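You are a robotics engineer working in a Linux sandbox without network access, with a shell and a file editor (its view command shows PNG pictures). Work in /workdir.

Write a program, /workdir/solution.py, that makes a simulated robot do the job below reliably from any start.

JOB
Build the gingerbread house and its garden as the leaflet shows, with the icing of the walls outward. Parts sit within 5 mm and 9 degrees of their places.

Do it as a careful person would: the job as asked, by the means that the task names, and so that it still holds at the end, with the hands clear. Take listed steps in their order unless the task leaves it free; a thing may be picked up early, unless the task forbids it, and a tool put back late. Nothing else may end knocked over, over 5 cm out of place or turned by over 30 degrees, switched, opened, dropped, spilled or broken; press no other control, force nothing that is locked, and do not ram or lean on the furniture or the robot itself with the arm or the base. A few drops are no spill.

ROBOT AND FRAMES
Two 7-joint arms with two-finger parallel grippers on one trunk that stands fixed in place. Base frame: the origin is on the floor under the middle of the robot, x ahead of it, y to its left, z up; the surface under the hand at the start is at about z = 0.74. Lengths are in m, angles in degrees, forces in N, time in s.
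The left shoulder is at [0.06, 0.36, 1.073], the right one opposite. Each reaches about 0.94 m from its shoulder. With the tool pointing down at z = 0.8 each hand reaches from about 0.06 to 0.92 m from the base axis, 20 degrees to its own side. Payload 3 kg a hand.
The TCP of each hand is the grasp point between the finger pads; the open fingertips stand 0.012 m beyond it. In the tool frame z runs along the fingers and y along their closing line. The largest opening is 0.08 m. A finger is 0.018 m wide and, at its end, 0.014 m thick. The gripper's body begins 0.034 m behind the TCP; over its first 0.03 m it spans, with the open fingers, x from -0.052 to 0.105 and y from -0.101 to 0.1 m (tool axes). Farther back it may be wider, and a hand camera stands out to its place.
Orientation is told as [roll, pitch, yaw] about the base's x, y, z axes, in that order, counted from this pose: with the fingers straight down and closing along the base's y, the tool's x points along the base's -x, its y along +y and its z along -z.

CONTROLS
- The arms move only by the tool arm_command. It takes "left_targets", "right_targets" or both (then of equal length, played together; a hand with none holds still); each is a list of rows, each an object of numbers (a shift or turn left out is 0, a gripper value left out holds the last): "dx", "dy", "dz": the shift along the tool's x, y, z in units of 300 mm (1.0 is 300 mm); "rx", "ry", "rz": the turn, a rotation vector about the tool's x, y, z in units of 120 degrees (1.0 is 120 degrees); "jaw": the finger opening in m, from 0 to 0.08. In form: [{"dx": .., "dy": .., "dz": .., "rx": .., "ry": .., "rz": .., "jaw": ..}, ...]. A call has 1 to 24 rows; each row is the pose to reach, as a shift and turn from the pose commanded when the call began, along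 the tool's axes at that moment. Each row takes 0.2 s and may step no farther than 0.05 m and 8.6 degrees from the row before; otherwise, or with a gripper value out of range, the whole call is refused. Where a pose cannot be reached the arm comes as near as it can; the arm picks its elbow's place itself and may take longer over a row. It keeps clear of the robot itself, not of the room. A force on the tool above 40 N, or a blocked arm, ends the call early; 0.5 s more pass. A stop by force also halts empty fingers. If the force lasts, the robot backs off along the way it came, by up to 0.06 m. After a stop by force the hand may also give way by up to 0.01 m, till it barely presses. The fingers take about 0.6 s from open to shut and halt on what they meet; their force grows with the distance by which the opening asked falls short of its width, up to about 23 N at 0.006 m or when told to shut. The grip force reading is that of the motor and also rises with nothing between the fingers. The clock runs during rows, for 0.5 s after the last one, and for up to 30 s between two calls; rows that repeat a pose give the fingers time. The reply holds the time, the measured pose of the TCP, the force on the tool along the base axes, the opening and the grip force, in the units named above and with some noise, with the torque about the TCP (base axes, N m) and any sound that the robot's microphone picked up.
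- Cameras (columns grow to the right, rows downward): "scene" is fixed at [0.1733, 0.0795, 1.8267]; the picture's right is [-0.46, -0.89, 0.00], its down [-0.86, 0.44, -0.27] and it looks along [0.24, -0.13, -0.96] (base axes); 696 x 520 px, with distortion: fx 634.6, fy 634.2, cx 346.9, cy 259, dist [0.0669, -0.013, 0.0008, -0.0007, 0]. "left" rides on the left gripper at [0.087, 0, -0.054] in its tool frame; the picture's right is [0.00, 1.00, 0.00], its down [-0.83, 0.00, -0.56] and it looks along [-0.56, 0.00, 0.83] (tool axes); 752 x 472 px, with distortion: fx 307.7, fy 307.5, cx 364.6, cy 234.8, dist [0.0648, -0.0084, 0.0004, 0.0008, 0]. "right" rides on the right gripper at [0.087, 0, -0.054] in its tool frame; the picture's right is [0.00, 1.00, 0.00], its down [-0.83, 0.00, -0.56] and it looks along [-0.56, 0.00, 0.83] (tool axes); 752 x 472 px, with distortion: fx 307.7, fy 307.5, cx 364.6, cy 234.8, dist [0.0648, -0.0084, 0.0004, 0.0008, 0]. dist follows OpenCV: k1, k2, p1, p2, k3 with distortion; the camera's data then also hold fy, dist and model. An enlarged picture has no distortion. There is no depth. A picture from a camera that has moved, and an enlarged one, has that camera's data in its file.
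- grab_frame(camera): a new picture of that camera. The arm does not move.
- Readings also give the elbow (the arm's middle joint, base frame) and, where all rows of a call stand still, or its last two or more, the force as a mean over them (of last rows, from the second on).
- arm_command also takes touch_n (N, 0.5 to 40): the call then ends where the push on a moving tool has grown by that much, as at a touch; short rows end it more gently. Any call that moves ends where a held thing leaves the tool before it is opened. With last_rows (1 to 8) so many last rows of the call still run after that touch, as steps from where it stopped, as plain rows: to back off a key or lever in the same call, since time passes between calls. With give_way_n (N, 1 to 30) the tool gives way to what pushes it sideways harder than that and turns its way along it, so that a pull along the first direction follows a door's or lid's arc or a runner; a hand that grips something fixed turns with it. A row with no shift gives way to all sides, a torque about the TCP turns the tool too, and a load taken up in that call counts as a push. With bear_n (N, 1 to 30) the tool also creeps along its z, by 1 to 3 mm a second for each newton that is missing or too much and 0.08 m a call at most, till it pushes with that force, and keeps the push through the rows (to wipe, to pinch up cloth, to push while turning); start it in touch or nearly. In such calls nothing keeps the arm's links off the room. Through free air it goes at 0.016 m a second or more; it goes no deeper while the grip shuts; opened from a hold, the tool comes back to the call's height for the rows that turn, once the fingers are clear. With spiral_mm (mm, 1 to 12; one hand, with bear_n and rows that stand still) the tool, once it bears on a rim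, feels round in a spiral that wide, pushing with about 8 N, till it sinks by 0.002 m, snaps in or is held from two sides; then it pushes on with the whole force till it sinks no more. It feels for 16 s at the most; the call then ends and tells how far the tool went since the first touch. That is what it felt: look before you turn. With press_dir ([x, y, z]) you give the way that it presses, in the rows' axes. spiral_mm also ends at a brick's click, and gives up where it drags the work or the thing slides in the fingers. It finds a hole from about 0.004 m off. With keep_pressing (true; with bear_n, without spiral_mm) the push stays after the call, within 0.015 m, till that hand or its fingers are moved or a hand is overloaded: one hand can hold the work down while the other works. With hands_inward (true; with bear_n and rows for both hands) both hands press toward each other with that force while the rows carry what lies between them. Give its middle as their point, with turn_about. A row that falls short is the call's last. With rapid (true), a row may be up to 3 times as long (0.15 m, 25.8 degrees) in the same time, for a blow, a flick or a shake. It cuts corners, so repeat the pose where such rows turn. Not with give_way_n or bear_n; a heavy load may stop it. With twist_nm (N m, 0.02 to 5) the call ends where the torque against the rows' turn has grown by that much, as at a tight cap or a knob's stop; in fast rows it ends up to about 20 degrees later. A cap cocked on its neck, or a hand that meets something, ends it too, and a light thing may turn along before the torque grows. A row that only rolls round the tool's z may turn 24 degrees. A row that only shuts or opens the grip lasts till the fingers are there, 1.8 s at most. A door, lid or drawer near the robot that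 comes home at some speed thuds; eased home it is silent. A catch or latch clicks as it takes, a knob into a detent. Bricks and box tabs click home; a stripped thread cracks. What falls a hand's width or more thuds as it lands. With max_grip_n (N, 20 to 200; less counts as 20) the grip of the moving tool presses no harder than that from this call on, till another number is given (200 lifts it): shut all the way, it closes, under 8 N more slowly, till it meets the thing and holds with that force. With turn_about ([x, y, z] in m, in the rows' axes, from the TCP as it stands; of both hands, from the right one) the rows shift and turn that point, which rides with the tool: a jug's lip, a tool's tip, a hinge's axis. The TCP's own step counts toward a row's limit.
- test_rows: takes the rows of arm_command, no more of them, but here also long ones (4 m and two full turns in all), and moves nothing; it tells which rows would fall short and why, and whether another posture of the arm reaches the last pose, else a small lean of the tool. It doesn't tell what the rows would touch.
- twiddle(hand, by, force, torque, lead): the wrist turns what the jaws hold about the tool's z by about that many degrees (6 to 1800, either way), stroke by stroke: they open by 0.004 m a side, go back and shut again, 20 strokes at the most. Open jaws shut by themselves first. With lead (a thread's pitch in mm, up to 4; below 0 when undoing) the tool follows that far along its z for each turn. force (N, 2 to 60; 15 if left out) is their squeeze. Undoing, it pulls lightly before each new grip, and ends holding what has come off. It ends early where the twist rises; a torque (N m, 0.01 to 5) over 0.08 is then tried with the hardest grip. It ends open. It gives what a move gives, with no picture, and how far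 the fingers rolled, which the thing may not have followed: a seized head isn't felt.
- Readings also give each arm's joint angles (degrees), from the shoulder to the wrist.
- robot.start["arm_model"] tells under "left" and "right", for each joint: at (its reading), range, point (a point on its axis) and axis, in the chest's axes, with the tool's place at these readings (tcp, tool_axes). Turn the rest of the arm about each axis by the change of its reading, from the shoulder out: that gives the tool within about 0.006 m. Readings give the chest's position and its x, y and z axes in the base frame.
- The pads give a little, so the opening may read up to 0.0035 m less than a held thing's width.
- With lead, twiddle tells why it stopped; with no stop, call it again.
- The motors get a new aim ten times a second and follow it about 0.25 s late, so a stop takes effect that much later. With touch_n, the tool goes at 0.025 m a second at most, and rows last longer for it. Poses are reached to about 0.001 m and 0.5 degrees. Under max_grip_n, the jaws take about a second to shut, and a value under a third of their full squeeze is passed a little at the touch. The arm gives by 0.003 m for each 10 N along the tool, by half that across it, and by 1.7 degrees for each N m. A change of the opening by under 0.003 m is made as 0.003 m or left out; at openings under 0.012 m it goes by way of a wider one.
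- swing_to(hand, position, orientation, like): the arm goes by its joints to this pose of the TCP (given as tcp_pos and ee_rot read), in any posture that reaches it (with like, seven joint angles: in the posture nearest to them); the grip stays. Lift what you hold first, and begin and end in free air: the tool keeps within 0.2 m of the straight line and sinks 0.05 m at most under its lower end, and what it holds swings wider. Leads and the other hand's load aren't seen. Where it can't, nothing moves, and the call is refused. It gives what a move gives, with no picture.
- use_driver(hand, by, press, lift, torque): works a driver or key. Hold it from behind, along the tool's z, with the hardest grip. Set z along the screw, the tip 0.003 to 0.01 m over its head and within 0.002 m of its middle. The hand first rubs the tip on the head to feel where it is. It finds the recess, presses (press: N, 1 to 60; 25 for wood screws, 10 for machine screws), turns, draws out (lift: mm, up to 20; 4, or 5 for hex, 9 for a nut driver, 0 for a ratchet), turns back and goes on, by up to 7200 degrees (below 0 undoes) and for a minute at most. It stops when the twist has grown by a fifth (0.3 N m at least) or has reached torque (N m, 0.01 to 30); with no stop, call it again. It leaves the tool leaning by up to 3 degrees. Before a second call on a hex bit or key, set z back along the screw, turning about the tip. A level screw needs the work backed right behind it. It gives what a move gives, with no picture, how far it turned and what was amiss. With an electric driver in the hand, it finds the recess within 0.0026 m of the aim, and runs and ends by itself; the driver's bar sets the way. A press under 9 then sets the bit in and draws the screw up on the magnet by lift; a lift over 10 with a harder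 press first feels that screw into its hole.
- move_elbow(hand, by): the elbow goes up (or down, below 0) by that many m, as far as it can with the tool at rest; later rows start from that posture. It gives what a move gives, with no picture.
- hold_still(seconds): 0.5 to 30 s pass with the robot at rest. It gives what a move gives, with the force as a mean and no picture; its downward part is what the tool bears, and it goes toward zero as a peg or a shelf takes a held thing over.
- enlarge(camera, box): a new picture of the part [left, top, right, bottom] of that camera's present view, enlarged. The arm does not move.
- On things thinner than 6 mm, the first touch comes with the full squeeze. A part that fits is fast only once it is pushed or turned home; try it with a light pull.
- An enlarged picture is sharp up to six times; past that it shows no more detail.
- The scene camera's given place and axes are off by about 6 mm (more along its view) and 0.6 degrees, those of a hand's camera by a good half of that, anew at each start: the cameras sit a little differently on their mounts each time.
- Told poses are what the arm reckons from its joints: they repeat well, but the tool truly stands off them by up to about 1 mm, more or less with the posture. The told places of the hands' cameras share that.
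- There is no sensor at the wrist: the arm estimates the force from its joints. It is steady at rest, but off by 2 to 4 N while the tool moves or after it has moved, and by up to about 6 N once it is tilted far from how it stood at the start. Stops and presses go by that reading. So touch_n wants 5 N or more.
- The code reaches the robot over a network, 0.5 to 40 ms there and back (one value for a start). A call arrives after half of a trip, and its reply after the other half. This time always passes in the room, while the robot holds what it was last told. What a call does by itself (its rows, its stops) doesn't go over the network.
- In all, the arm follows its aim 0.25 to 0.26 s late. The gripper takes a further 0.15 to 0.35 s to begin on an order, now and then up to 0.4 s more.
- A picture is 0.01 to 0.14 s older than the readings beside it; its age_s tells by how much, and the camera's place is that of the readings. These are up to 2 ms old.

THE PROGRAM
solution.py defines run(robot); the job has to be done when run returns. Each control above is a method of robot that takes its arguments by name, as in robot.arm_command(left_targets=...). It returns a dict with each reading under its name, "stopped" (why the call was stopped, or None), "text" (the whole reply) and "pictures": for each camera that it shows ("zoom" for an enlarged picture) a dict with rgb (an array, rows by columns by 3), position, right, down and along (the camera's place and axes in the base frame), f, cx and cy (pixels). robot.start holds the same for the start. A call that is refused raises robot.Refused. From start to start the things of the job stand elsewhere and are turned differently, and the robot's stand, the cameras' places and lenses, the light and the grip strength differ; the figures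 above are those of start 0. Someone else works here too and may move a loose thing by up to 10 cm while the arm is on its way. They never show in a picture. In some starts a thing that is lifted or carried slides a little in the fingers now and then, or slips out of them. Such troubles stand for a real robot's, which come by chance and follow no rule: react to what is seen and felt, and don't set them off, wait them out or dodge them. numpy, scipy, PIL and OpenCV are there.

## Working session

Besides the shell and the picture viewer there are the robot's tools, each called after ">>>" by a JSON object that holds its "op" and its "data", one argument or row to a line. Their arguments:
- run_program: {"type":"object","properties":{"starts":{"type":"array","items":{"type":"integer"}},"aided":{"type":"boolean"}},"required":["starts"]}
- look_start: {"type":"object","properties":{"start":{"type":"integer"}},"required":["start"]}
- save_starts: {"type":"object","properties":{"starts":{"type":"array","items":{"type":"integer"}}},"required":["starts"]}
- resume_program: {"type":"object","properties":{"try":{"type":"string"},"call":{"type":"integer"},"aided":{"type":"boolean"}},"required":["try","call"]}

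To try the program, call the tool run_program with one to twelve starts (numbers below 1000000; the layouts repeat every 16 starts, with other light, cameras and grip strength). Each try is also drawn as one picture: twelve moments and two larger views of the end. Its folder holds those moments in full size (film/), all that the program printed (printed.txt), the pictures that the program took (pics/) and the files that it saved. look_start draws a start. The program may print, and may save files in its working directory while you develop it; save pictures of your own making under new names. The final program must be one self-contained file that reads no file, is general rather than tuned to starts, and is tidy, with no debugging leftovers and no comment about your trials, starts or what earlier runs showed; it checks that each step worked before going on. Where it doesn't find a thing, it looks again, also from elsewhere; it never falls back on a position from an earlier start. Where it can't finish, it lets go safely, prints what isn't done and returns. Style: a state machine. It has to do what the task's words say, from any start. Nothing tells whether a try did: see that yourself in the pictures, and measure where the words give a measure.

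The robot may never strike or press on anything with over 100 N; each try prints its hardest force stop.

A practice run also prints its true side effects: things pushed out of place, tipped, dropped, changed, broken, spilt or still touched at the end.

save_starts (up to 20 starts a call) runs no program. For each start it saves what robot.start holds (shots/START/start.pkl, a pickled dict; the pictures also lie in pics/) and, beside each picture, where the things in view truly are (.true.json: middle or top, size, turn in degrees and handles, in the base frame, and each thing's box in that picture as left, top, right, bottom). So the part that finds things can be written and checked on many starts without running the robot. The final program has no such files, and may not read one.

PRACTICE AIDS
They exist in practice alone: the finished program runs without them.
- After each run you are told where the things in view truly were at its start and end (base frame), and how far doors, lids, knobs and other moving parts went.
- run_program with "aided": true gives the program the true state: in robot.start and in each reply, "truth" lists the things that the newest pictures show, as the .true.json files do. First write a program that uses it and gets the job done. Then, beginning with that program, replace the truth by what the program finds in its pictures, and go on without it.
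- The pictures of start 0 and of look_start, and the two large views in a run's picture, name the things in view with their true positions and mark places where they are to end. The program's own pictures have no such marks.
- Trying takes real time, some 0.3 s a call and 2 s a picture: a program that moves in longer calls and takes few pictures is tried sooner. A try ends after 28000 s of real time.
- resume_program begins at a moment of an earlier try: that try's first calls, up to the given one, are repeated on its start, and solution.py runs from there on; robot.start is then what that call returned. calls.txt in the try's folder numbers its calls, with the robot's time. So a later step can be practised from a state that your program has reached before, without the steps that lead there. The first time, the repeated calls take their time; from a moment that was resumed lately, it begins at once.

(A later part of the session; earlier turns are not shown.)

>>> {"op": "look_start", "data": {
  "start": 7
}}

```text
clock: 0.0
left_tcp_pos: [0.572, 0.1918, 1.0323]
left_ee_rot: [0.0, 0.0, 0.1]
left_wrist_force: [0.0, 0.0, 0.0]
left_wrist_torque: [0.0, 0.0, 0.0]
left_grip_width: 0.08
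left_gripper_force: 0.0
left_joint angles: [12.6, 0.8, 5.6, 123.5, -0.1, 55.7, 18.3]
left_elbow: [0.1431, 0.3331, 1.3878]
right_tcp_pos: [0.4565, -0.2454, 1.0486]
right_ee_rot: [0.0, 0.0, 0.0]
right_wrist_force: [0.0, 0.0, 0.0]
right_wrist_torque: [0.0, 0.0, 0.0]
right_grip_width: 0.08
right_gripper_force: 0.0
right_joint angles: [8.4, -22.2, 7.4, 145.2, 3.3, 56.9, 13.5]
right_elbow: [0.015, -0.3559, 1.396]
chest position: [-0.0, 0.0, 1.0731]
chest axes: [[1.0, 0.0, 0.0], [0.0, 1.0, 0.0], [0.0, 0.0, 1.0]]
pictures: runs/002_start7/pics/000_scene.png, runs/002_start7/pics/000_right.png, runs/002_start7/pics/000_left.png
```

View /workdir/runs/002_start7/pics/000_scene.png

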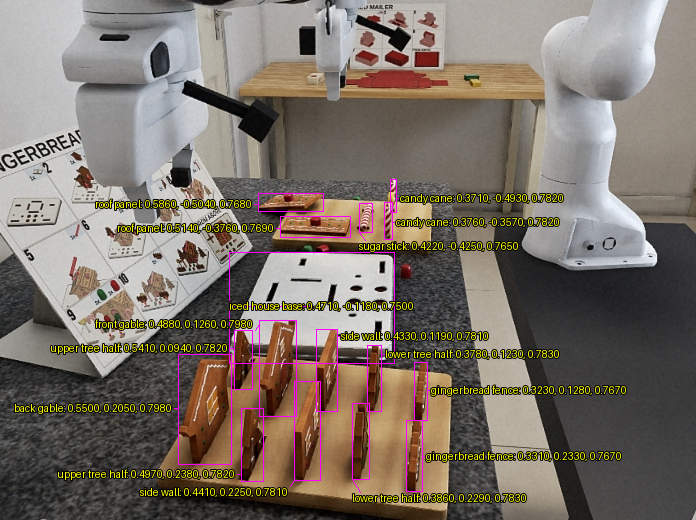

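```bash
mkdir -p /workdir/dev; cd /workdir; cat > dev/lib0.py <<'E'
import numpy as np, cv2, pickle, time
from scipy.spatial.transform import Rotation as Rot
R0=np.diag([-1.,1,-1])
def rpy(r,p,y): return Rot.from_euler('xyz',[r,p,y],degrees=True).as_matrix()@R0
class B:
    def __init__(s,robot):
        s.r=robot; s.last=robot.start; s.n=0
    def pose(s,h):
        return np.array(s.last[h+'_tcp_pos']), rpy(*s.last[h+'_ee_rot'])
    def rows(s,h,p,R,jaw=None,step=0.045,ang=8.0):
        p0,Rr=s.pose(h)
        d=Rr.T@(np.array(p)-p0); rv=Rot.from_matrix(Rr.T@R).as_rotvec(degrees=True)
        n=max(1,int(np.ceil(max(np.linalg.norm(d)/step,np.linalg.norm(rv)/ang))))
        out=[]
        for i in range(1,n+1):
            a=d*i/n/0.3; b=rv*i/n/120
            r=dict(dx=a[0],dy=a[1],dz=a[2],rx=b[0],ry=b[1],rz=b[2])
            if jaw is not None: r['jaw']=jaw
            out.append({k:float(v) for k,v in r.items()})
        return out
    def move(s,h,p,R,jaw=None,step=0.045,**kw):
        while True:
            rows=s.rows(h,p,R,jaw,step)
            s.last=s.r.arm_command(**{h+'_targets':rows[:24]},**kw)
            if s.last['stopped']: print('STOP',s.last['stopped'])
            if len(rows)<=24 or s.last['stopped']: break
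        return s.last
    def save(s,name,rep,cam):
        p=rep['pictures'][cam]
        cv2.imwrite(name+'.png',p['rgb'][...,::-1])
        pickle.dump(dict(p=p,rep={k:v for k,v in rep.items() if k!='pictures'}),open(name+'.pkl','wb'))
    def shot(s,name,cam):
        rep=s.r.grab_frame(camera=cam); s.save(name,rep,cam); return rep
    def zoom(s,name,cam,box):
        rep=s.r.enlarge(camera=cam,box=box); s.save(name,rep,'zoom'); return rep
E
cat dev/lib0.py > solution.py; cat >> solution.py <<'E'
def run(robot):
    b=B(robot)
    t=time.time()
    r=b.move('left',[0.45,0.50,1.08],rpy(0,0,0))
    print(r['text'], list(r['pictures'].keys()), time.time()-t)
    print(r.get('truth'))
    r=b.move('right',[0.60,0.02,1.02],rpy(0,0,0))
    b.shot('a0','right')
    r=b.move('right',[0.55,0.05,1.02],rpy(0,-20,0))
    b.shot('a1','right')
    r=b.move('right',[0.45,-0.45,1.08],rpy(0,0,0))
    r=b.shot('s0','scene')
    print(r['text'],r.get('truth'))
    for i in range(4):
        for j in range(3):
            x=243+i*68;y=20+j*48
            b.zoom(f'z{j}{i}','scene',[x-8,y-10,x+82,y+58])
    print(time.time()-t)
E
```

```text
(no output)
```

>>> {"op": "run_program", "data": {
  "starts": [4],
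  "aided": true
}}

```text
start 4: the program ran to its end; ended at 8 s after 19 calls; force stops 0; side effects: none; picture: runs/003_start4/film.png
truly, at the start (base frame, m): iced house base middle [0.487, 0.037, 0.75], turned -94.0 degrees; back gable middle [0.555, 0.367, 0.798], turned -90.0 degrees; front gable middle [0.5, 0.283, 0.798], turned -90.0 degrees; side wall middle [0.445, 0.378, 0.781], turned -90.0 degrees; side wall middle [0.445, 0.272, 0.781], turned -90.0 degrees; lower tree half middle [0.39, 0.378, 0.783], turned -90.0 degrees; gingerbread fence middle [0.335, 0.378, 0.767], turned -90.0 degrees; lower tree half middle [0.39, 0.272, 0.783], turned -90.0 degrees; gingerbread fence middle [0.335, 0.272, 0.767], turned -90.0 degrees; upper tree half middle [0.555, 0.255, 0.782], turned -90.0 degrees; roof panel middle [0.517, -0.213, 0.769], turned -90.0 degrees; candy cane middle [0.379, -0.199, 0.782], turned -90.0 degrees; upper tree half middle [0.5, 0.395, 0.782], turned -90.0 degrees; roof panel middle [0.581, -0.334, 0.769], turned 12.0 degrees; candy cane middle [0.379, -0.335, 0.782], turned -90.0 degrees; sugar stick middle [0.427, -0.265, 0.765], turned -90.0 degrees
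truly, at the end (base frame, m): iced house base middle [0.487, 0.037, 0.75], turned -94.0 degrees; back gable middle [0.555, 0.367, 0.798], turned -90.0 degrees; front gable middle [0.5, 0.283, 0.798], turned -90.0 degrees; side wall middle [0.445, 0.378, 0.781], turned -90.0 degrees; side wall middle [0.445, 0.272, 0.781], turned -90.0 degrees; lower tree half middle [0.39, 0.378, 0.783], turned -90.0 degrees; gingerbread fence middle [0.335, 0.378, 0.767], turned -90.0 degrees; lower tree half middle [0.39, 0.272, 0.783], turned -90.0 degrees; gingerbread fence middle [0.335, 0.272, 0.767], turned -90.0 degrees; upper tree half middle [0.555, 0.255, 0.782], turned -90.0 degrees; roof panel middle [0.517, -0.213, 0.769], turned -90.0 degrees; candy cane middle [0.379, -0.199, 0.782], turned -90.0 degrees; upper tree half middle [0.5, 0.395, 0.782], turned -90.0 degrees; roof panel middle [0.581, -0.334, 0.769], turned 12.0 degrees; candy cane middle [0.379, -0.335, 0.782], turned -90.0 degrees; sugar stick middle [0.427, -0.265, 0.765], turned -90.0 degrees
_z': [0.743, 0.821]}, {'name': 'sugar stick', 'centre': [0.427, -0.265, 0.765], 'size': [0.12, 0.014, 0.014], 'yaw': -90.0, 'tilt': 0, 'foot_top_z': [0.758, 0.772]}]
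taken [{'name': 'iced house base', 'centre': [0.487, 0.037, 0.75], 'size': [0.3, 0.22, 0.02], 'yaw': -94.0, 'tilt': 0, 'foot_top_z': [0.74, 0.76]}, {'name': 'back gable', 'centre': [0.555, 0.367, 0.798], 'size': [0.134, 0.008, 0.107], 'yaw': -90.0, 'tilt': 0, 'foot_top_z': [0.745, 0.852]}, {'name': 'front gable', 'centre': [0.5, 0.283, 0.798], 'size': [0.134, 0.008, 0.107], 'yaw': -90.0, 'tilt': 0, 'foot_top_z': [0.745, 0.852]}, {'name': 'side wall', 'centre': [0.445, 0.378, 0.781], 'size': [0.082, 0.008, 0.073], 'yaw': -90.0, 'tilt': 0, 'foot_top_z': [0.745, 0.818]}, {'name': 'side wall', 'centre': [0.445, 0.272, 0.781], 'size': [0.082, 0.008, 0.073], 'yaw': -90.0, 'tilt': 0, 'foot_top_z': [0.745, 0.818]}, {'name': 'lower tree half', 'centre': [0.39, 0.378, 0.783], 'size': [0.062, 0.008, 0.077], 'yaw': -90.0, 'tilt': 0, 'foot_top_z': [0.745, 0.822]}, {'name': 'gingerbread fence', 'centre': [0.335, 0.378, 0.767], 'size': [0.076, 0.008, 0.045], 'yaw': -90.0, 'tilt': 0, 'foot_top_z': [0.745, 0.79]}, {'name': 'lower tree half', 'centre': [0.39, 0.272, 0.783], 'size': [0.062, 0.008, 0.077], 'yaw': -90.0, 'tilt': 0, 'foot_top_z': [0.745, 0.822]}, {'name': 'gingerbread fence', 'centre': [0.335, 0.272, 0.767], 'size': [0.076, 0.008, 0.045], 'yaw': -90.0, 'tilt': 0, 'foot_top_z': [0.745, 0.79]}, {'name': 'upper tree half', 'centre': [0.555, 0.255, 0.782], 'size': [0.062, 0.008, 0.076], 'yaw': -90.0, 'tilt': 0, 'foot_top_z': [0.744, 0.82]}, {'name': 'roof panel', 'centre': [0.517, -0.213, 0.769], 'size': [0.066, 0.124, 0.022], 'yaw': -90.0, 'tilt': 0, 'foot_top_z': [0.758, 0.78]}, {'name': 'candy cane', 'centre': [0.379, -0.199, 0.782], 'size': [0.034, 0.01, 0.077], 'yaw': -90.0, 'tilt': 3, 'foot_top_z': [0.743, 0.821]}, {'name': 'upper tree half', 'centre': [0.5, 0.395, 0.782],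 'size': [0.062, 0.008, 0.076], 'yaw': -90.0, 'tilt': 0, 'foot_top_z': [0.744, 0.82]}, {'name': 'roof panel', 'centre': [0.581, -0.334, 0.769], 'size': [0.066, 0.124, 0.022], 'yaw': 12.0, 'tilt': 0, 'foot_top_z': [0.758, 0.78]}, {'name': 'candy cane', 'centre': [0.379, -0.335, 0.782], 'size': [0.034, 0.01, 0.077], 'yaw': -90.0, 'tilt': 3, 'foot_top_z': [0.743, 0.821]}, {'name': 'sugar stick', 'centre': [0.427, -0.265, 0.765], 'size': [0.12, 0.014, 0.014], 'yaw': -90.0, 'tilt': 0, 'foot_top_z': [0.758, 0.772]}]
8.905718088150024
```

```bash
cd /workdir; ls runs/003_start4 runs/003_start4/*/; head -c 1500 runs/003_start4/printed.txt; cat runs/003_start4/calls.txt | cut -c1-200
```

```text
runs/003_start4:
a0.pkl
a0.png
a1.pkl
a1.png
calls.txt
film
film.png
pics
printed.txt
s0.pkl
s0.png
solution.py
z00.pkl
z00.png
z01.pkl
z01.png
z02.pkl
z02.png
z03.pkl
z03.png
z10.pkl
z10.png
z11.pkl
z11.png
z12.pkl
z12.png
z13.pkl
z13.png
z20.pkl
z20.png
z21.pkl
z21.png
z22.pkl
z22.png
z23.pkl
z23.png

runs/003_start4/film/:
00_0s.png
01_0s.png
02_8s.png
03_8s.png
04_8s.png
05_8s.png
06_8s.png
07_8s.png
08_8s.png
09_8s.png
10_8s.png
11_8s.png

runs/003_start4/pics/:
000_left.json
000_left.png
000_right.json
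000_right.png
000_scene.json
000_scene.png
003_right.json
003_right.png
005_right.json
005_right.png
008_scene.json
008_scene.png
009_zoom.json
009_zoom.png
010_zoom.json
010_zoom.png
011_zoom.json
011_zoom.png
012_zoom.json
012_zoom.png
013_zoom.json
013_zoom.png
014_zoom.json
014_zoom.png
015_zoom.json
015_zoom.png
016_zoom.json
016_zoom.png
017_zoom.json
017_zoom.png
018_zoom.json
018_zoom.png
019_zoom.json
019_zoom.png
020_zoom.json
020_zoom.png
clock: 1.4
left_tcp_pos: [0.4499, 0.5008, 1.08]
left_ee_rot: [-0.1, -0.1, 0.0]
left_wrist_force: [-0.2, -0.9, 2.0]
left_wrist_torque: [-0.02, -0.06, 0.08]
left_grip_width: 0.0801
left_gripper_force: 0.1
left_joint angles: [-7.5, -24.1, -11.5, 141.8, -5.1, 62.0, -15.6]
left_elbow: [0.003, 0.3691, 1.3938]
right_tcp_pos: [0.5805, -0.1456, 0.9814]
right_ee_rot: [0.0, 0.0, 0.0]
right_wrist_force: [0.2, 0.0, 0.0]
right_wrist_torque: [-0.04, 0.05, 0.0]
right_grip_width: 0.0801
right_gripper_force: 0.1
right_joint angles: [17.0, 8.6, 5.5, 121.7, -1.1, 49.8, 23.2]
right_elbow: [0.1801, -0.3149, 1.373]
left joints allow a turn about the tool's z of: [240.0, -190.0]
chest position: [0.0001, -0.0001, 1.073]
chest axes: [[1.0, 0.0001, -0.0001], [-0.0001, 1.0, 0.0001], [0.0001, -0.0001, 1.0]] [] 0.38442277908325195
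[{'name': 'iced house base', 'centre': [0.487, 0.037, 0.75], 'size': [0.3, 0.22, 0.02], 'yaw': -94.0, 'tilt': 0, 'foot_top_z': [0.74, 0.76]}, {'name': 'back gable', 'centre': [0.555, 0.367, 0.798], 'size': [0.134, 0.008, 0.107], 'yaw': -90.0, 'tilt': 0, 'foot_top_z': [0.745, 0.852]}, {'name': 'front gable', 'centre': [0.5, 0.283, 0.798], 'size': [0.134, 0.008, 0.107], 'yaw': -90.0, 'tilt': 0, 'foot_top_z': [0.745, 0.852]}, {'name': 'side wall', 'centre': [0.445, 0.378, 0.781], 'size': [0.082, 0.008, 0.073], 'yaw': -90.0, 'tilt': 0, 'foot_top_z': [0.745, 0.818]}, {'name': 'side wall', 'centre': [0.445, 0.272, 0.781], 'size': [0.082, 0.008, 0.073], 'yaw': -90.0, 'tilt': 0, 'foot_t1 1.4 s arm_command
2 2.7 s arm_command
3 2.7 s grab_frame
4 3.8 s arm_command
5 3.9 s grab_frame
6 7.6 s arm_command
7 7.6 s grab_frame
8 7.6 s enlarge
9 7.7 s enlarge
10 7.7 s enlarge
11 7.8 s enlarge
12 7.8 s enlarge
13 7.9 s enlarge
14 7.9 s enlarge
15 8.0 s enlarge
16 8.0 s enlarge
17 8.1 s enlarge
18 8.1 s enlarge
19 8.1 s enlarge
```

```bash
cd /workdir; cat > dev/mont.py <<'E'
import sys
from PIL import Image, ImageDraw
out=sys.argv[1]; cols=int(sys.argv[2]); sc=float(sys.argv[3]); fs=sys.argv[4:]
ims=[Image.open(f).convert('RGB') for f in fs]
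w=int(max(i.width for i in ims)*sc);h=int(max(i.height for i in ims)*sc)
rows=(len(ims)+cols-1)//cols
M=Image.new('RGB',(w*cols,h*rows))
for k,im in enumerate(ims):
    im=im.resize((int(im.width*sc),int(im.height*sc)),Image.LANCZOS)
    ImageDraw.Draw(im).text((3,3),'/'.join(fs[k].split('/')[-2:])[-40:],fill=(0,255,255))
    M.paste(im,((k%cols)*w,(k//cols)*h))
M.save(out)
E
R=runs/003_start4; python3 dev/mont.py pics/a.png 2 1 $R/z00.png $R/z01.png $R/z02.png $R/z03.png;python3 dev/mont.py pics/b.png 2 1 $R/z10.png $R/z11.png $R/z12.png $R/z13.png;python3 dev/mont.py pics/c.png 2 1 $R/z20.png $R/z21.png $R/z22.png $R/z23.png; cat $R/pics/009_zoom.json
```

```text
{"position": [0.2416, 0.0074, 1.8274], "right": [0.1737, -0.9848, 0.0], "down": [-0.9606, -0.1695, -0.2201], "along": [0.2168, 0.0382, -0.9755], "f": 4829.5, "cx": 860.2, "cy": 1905.8, "age_s": 0.076}
```

View /workdir/pics/a.png

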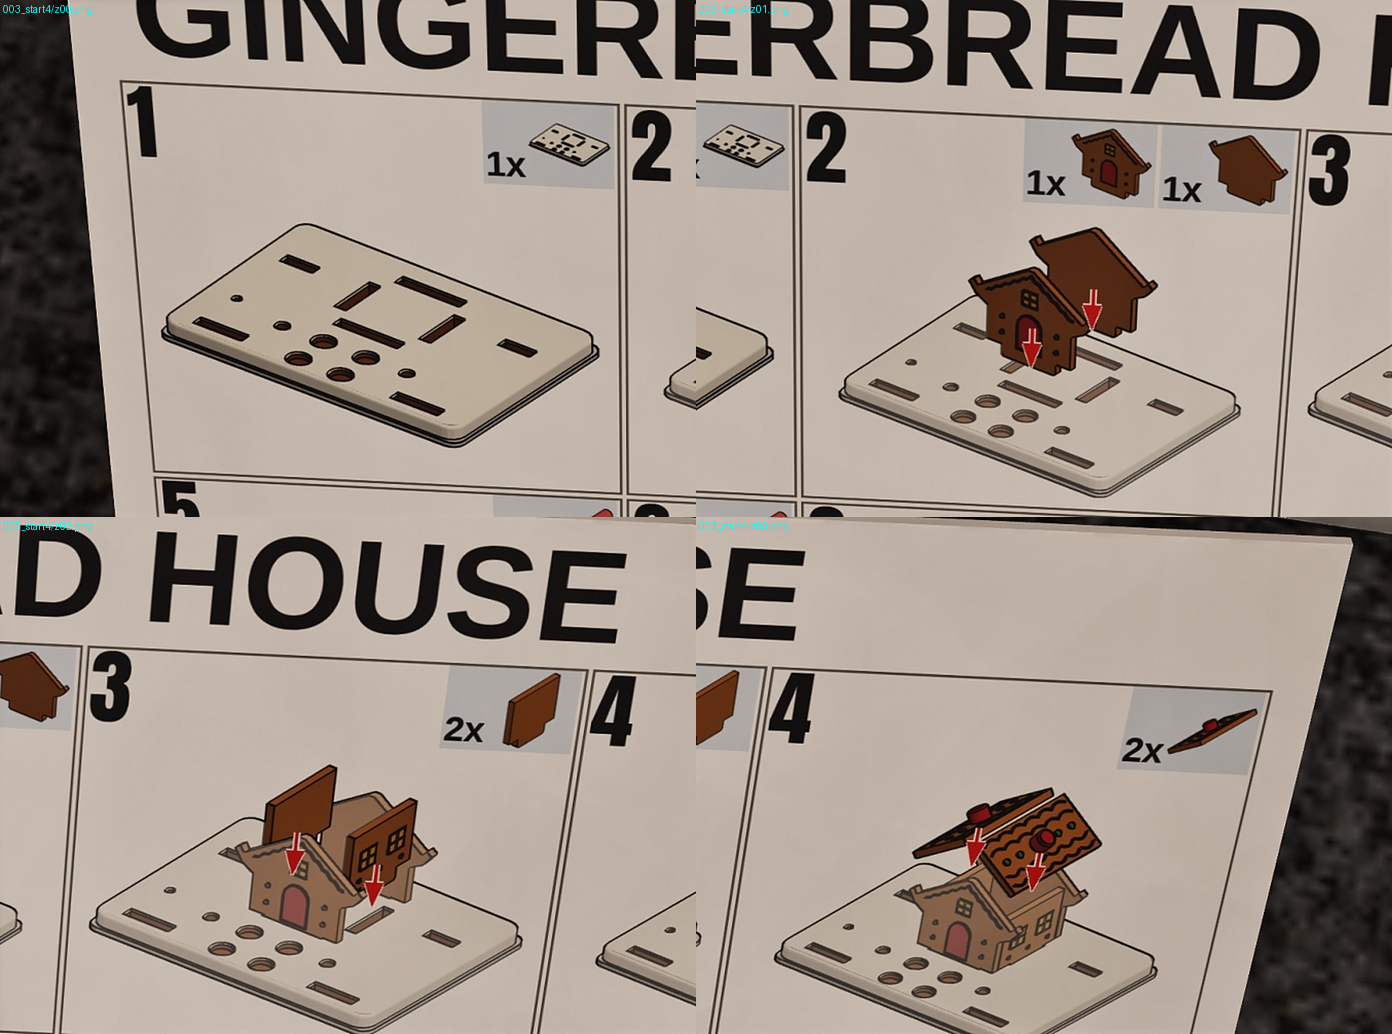

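View /workdir/pics/b.png

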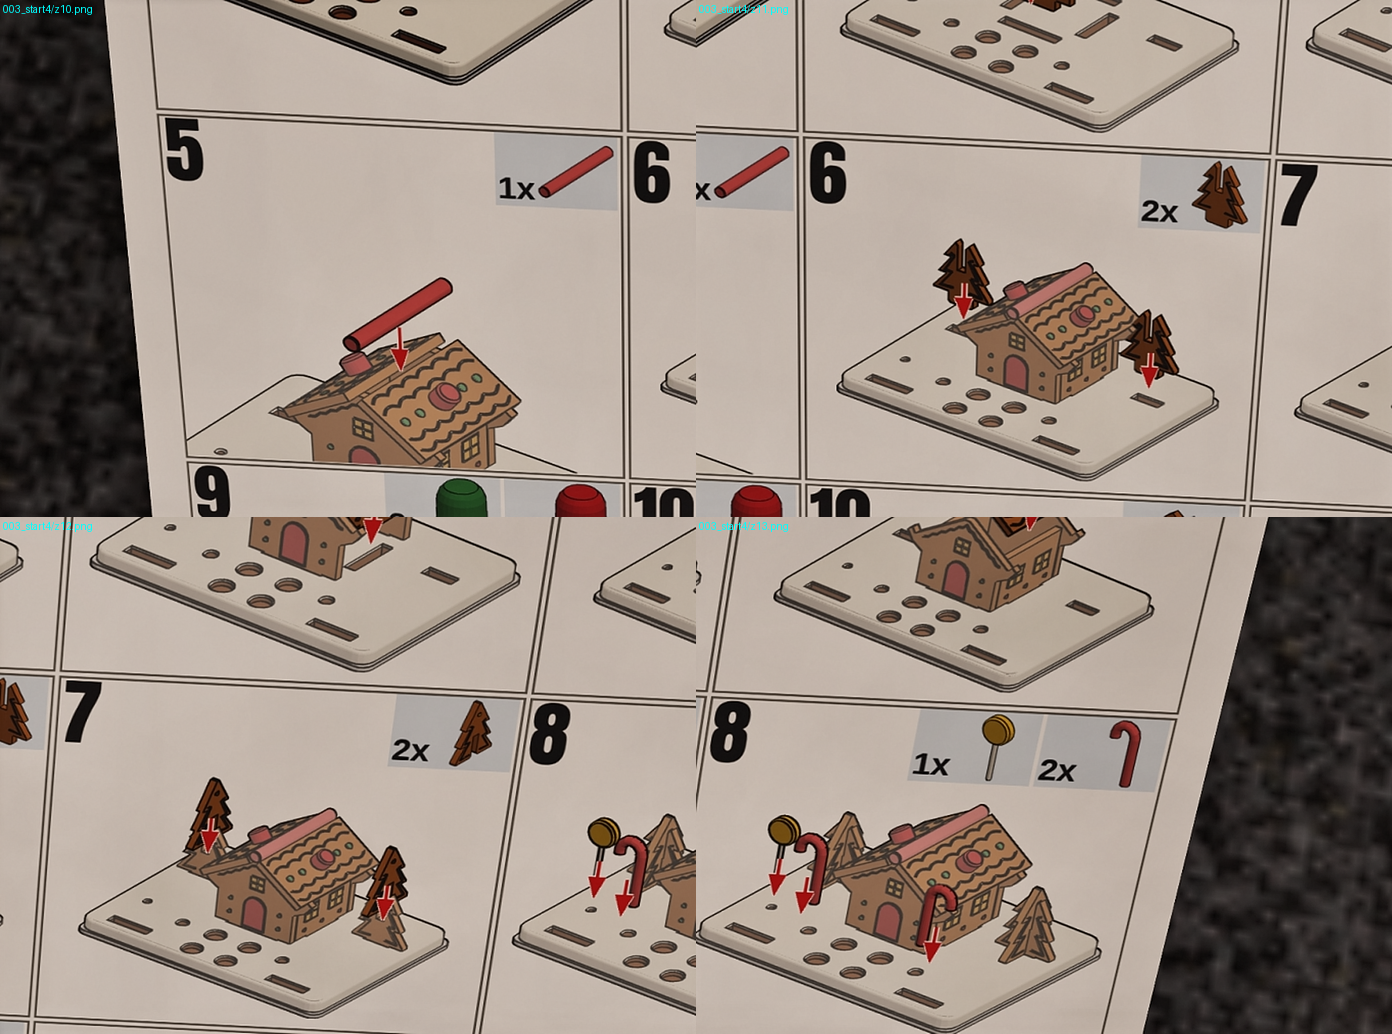

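View /workdir/pics/c.png

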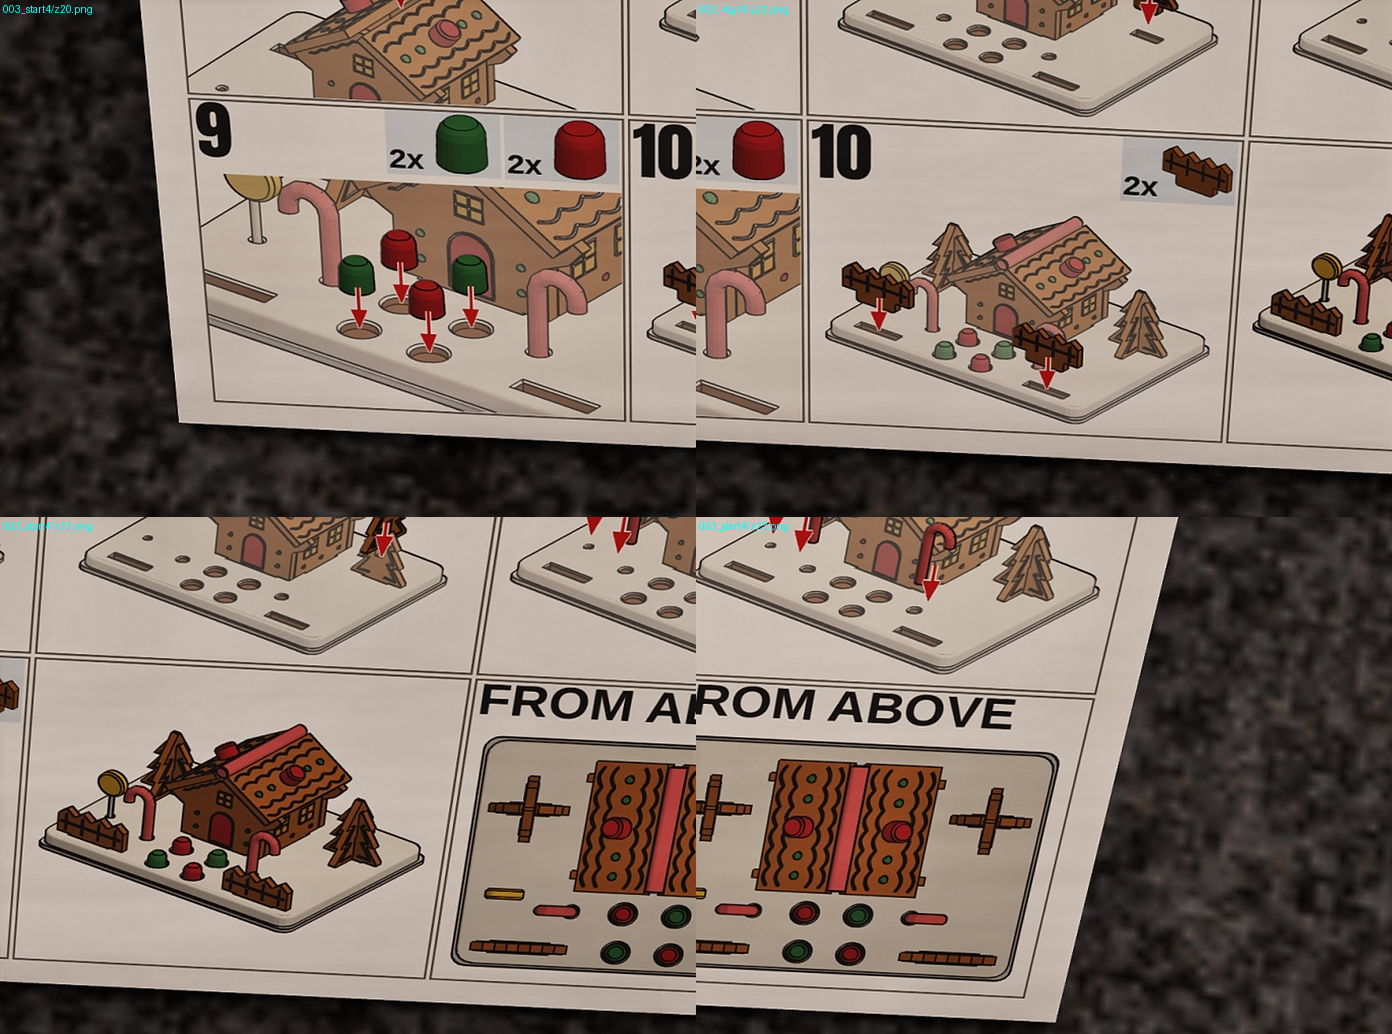

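```bash
cd /workdir
cat >> dev/lib0.py <<'E'
CAMP=np.array([0.087,0,-0.054])
def look(target,dist,yaw,pitch):
    R=rpy(0,pitch,yaw)
    al=R@np.array([-0.5619,0,0.8272])
    c=np.array(target)-al*dist
    return c-R@CAMP,R
E
cat dev/lib0.py > solution.py; cat >> solution.py <<'E'
def run(robot):
    b=B(robot)
    r=b.move('left',[0.45,0.50,1.08],rpy(0,0,0))
    k=0
    for yaw,pitch,d in [(0,34,0.27),(0,0,0.3),(60,10,0.28),(120,10,0.28),(-50,10,0.28),(90,34,0.27)]:
        p,R=look([0.487,0.037,0.76],d,yaw,pitch)
        r=b.move('right',p,R); print(p,r['right_tcp_pos'],r['right_ee_rot'],r['right_joint angles'])
        b.shot(f'base{k}','right'); b.zoom(f'basez{k}','right',[176,100,576,351]); k+=1
    r=b.move('right',[0.45,-0.30,1.0],rpy(0,0,0))
    k=0
    for yaw,pitch,d in [(0,34,0.27),(0,0,0.3),(90,0,0.28),(0,-15,0.3)]:
        p,R=look([0.43,-0.25,0.76],d,yaw,pitch)
        r=b.move('right',p,R); print(p,r['right_tcp_pos'],r['right_ee_rot'],r['right_joint angles'])
        b.shot(f'board{k}','right'); b.zoom(f'boardz{k}','right',[176,100,576,351]); k+=1
    k=0
    for yaw,pitch,d in [(0,34,0.3),(0,0,0.33),(-90,0,0.33),(0,-15,0.35),(-170,0,0.33)]:
        p,R=look([0.445,0.325,0.78],d,yaw,pitch)
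        r=b.move('left',p,R); print(p,r['left_tcp_pos'],r['left_ee_rot'],r['left_joint angles'])
        b.shot(f'rack{k}','left'); b.zoom(f'rackz{k}','left',[176,100,576,351]); k+=1
E
```

```text
(no output)
```

>>> {"op": "run_program", "data": {
  "starts": [4]
}}

```text
start 4: the program ran to its end; ended at 47 s after 47 calls; force stops 0; side effects: none; picture: runs/004_start4/film.png
truly, at the start (base frame, m): iced house base middle [0.487, 0.037, 0.75], turned -94.0 degrees; back gable middle [0.555, 0.367, 0.798], turned -90.0 degrees; front gable middle [0.5, 0.283, 0.798], turned -90.0 degrees; side wall middle [0.445, 0.378, 0.781], turned -90.0 degrees; side wall middle [0.445, 0.272, 0.781], turned -90.0 degrees; lower tree half middle [0.39, 0.378, 0.783], turned -90.0 degrees; gingerbread fence middle [0.335, 0.378, 0.767], turned -90.0 degrees; lower tree half middle [0.39, 0.272, 0.783], turned -90.0 degrees; gingerbread fence middle [0.335, 0.272, 0.767], turned -90.0 degrees; upper tree half middle [0.555, 0.255, 0.782], turned -90.0 degrees; roof panel middle [0.517, -0.213, 0.769], turned -90.0 degrees; candy cane middle [0.379, -0.199, 0.782], turned -90.0 degrees; upper tree half middle [0.5, 0.395, 0.782], turned -90.0 degrees; roof panel middle [0.581, -0.334, 0.769], turned 12.0 degrees; candy cane middle [0.379, -0.335, 0.782], turned -90.0 degrees; sugar stick middle [0.427, -0.265, 0.765], turned -90.0 degrees
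truly, at the end (base frame, m): iced house base middle [0.487, 0.037, 0.75], turned -94.0 degrees; back gable middle [0.555, 0.367, 0.798], turned -90.0 degrees; front gable middle [0.5, 0.283, 0.798], turned -90.0 degrees; side wall middle [0.445, 0.378, 0.781], turned -90.0 degrees; side wall middle [0.445, 0.272, 0.781], turned -90.0 degrees; lower tree half middle [0.39, 0.378, 0.783], turned -90.0 degrees; gingerbread fence middle [0.335, 0.378, 0.767], turned -90.0 degrees; lower tree half middle [0.39, 0.272, 0.783], turned -90.0 degrees; gingerbread fence middle [0.335, 0.272, 0.767], turned -90.0 degrees; upper tree half middle [0.555, 0.255, 0.782], turned -90.0 degrees; roof panel middle [0.517, -0.213, 0.769], turned -90.0 degrees; candy cane middle [0.379, -0.199, 0.782], turned -90.0 degrees; upper tree half middle [0.5, 0.395, 0.782], turned -90.0 degrees; roof panel middle [0.581, -0.334, 0.769], turned 12.0 degrees; candy cane middle [0.379, -0.335, 0.782], turned -90.0 degrees; sugar stick middle [0.427, -0.265, 0.765], turned -90.0 degrees
[0.52804645 0.037      0.93657959] [0.5275, 0.0372, 0.9363] [-0.1, 33.8, -0.1] [24.0, 37.7, 13.5, 83.9, 11.3, 87.1, 33.5]
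[0.40543 0.037   0.95416] [0.406, 0.0362, 0.9545] [0.1, 0.2, -0.2] [33.9, 5.5, 15.0, 130.6, -1.7, 44.1, 50.3]
[0.4677896  0.00372661 0.94713064] [0.4674, 0.0041, 0.9473] [0.0, 10.1, 60.4] [27.0, 14.0, 16.3, 118.4, -8.1, 58.1, -12.4]
[0.5062104  0.00372661 0.94713064] [0.5066, 0.004, 0.9475] [0.1, 10.2, 120.1] [22.0, 15.5, 20.3, 118.1, -19.8, 51.2, -65.4]
[0.46230358 0.06643204 0.94713064] [0.463, 0.0666, 0.9472] [0.2, 10.5, -50.7] [37.0, 15.0, 7.7, 118.8, 11.8, 45.8, 86.9]
[0.487      0.07804645 0.93657959] [0.487, 0.0787, 0.937] [-0.3, 34.3, 90.5] [37.4, 37.5, 19.7, 85.0, -30.5, 90.2, -25.8]
[ 0.47104645 -0.25        0.93657959] [0.4701, -0.2499, 0.9367] [0.1, 34.2, 0.7] [10.2, 9.9, 1.9, 125.2, 6.3, 78.7, 8.5]
[ 0.34843 -0.25     0.95416] [0.3491, -0.2501, 0.9534] [-0.2, 0.0, -0.5] [15.9, -33.1, 6.1, 169.6, 4.5, 43.5, 18.2]
[ 0.43     -0.320332  0.937616] [0.4296, -0.3206, 0.9377] [0.3, 0.1, 90.3] [25.0, -18.2, -20.5, 159.5, -10.2, 38.4, -76.8]
[ 0.30095712 -0.25        0.92643229] [0.3389, -0.2693, 0.9297] [-2.7, -11.0, 25.7] [-38.3, -98.7, 79.1, 173.7, 88.0, 91.6, -56.7]
[0.4859483 0.325     0.9865793] [0.4848, 0.3268, 0.9869] [-0.4, 33.8, -0.3] [2.3, 5.9, 1.2, 122.1, 2.0, 85.8, 2.5]
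[0.346573 0.325    0.998976] [0.3464, 0.3233, 0.9999] [0.1, 0.2, 0.0] [4.3, -44.3, 3.4, 168.8, 2.7, 55.7, 5.3]
[0.445    0.423427 0.998976] [0.4452, 0.4231, 0.9986] [0.1, 0.0, -90.2] [16.3, -24.0, -26.1, 152.8, -13.5, 49.8, -89.2]
[0.27811468 0.325      0.97911146] [0.3339, 0.3574, 0.9865] [2.8, -10.4, -29.8] [49.3, -87.1, -59.2, 173.8, -64.4, 80.9, 14.9]
[0.54193167 0.34209167 0.998976  ] [0.5422, 0.3422, 0.9981] [-0.2, -0.4, -170.1] [98.2, -79.0, -75.3, 129.9, -71.9, 94.3, -120.0]
```

```bash
cd /workdir; R=runs/004_start4; python3 dev/mont.py pics/a.png 2 1 $R/base0.png $R/basez0.png $R/base2.png $R/basez2.png;python3 dev/mont.py pics/b.png 2 1 $R/board0.png $R/boardz0.png $R/boardz1.png $R/boardz2.png;python3 dev/mont.py pics/c.png 2 1 $R/rack0.png $R/rackz1.png $R/rackz3.png $R/rackz4.png
```

```text
(no output)
```

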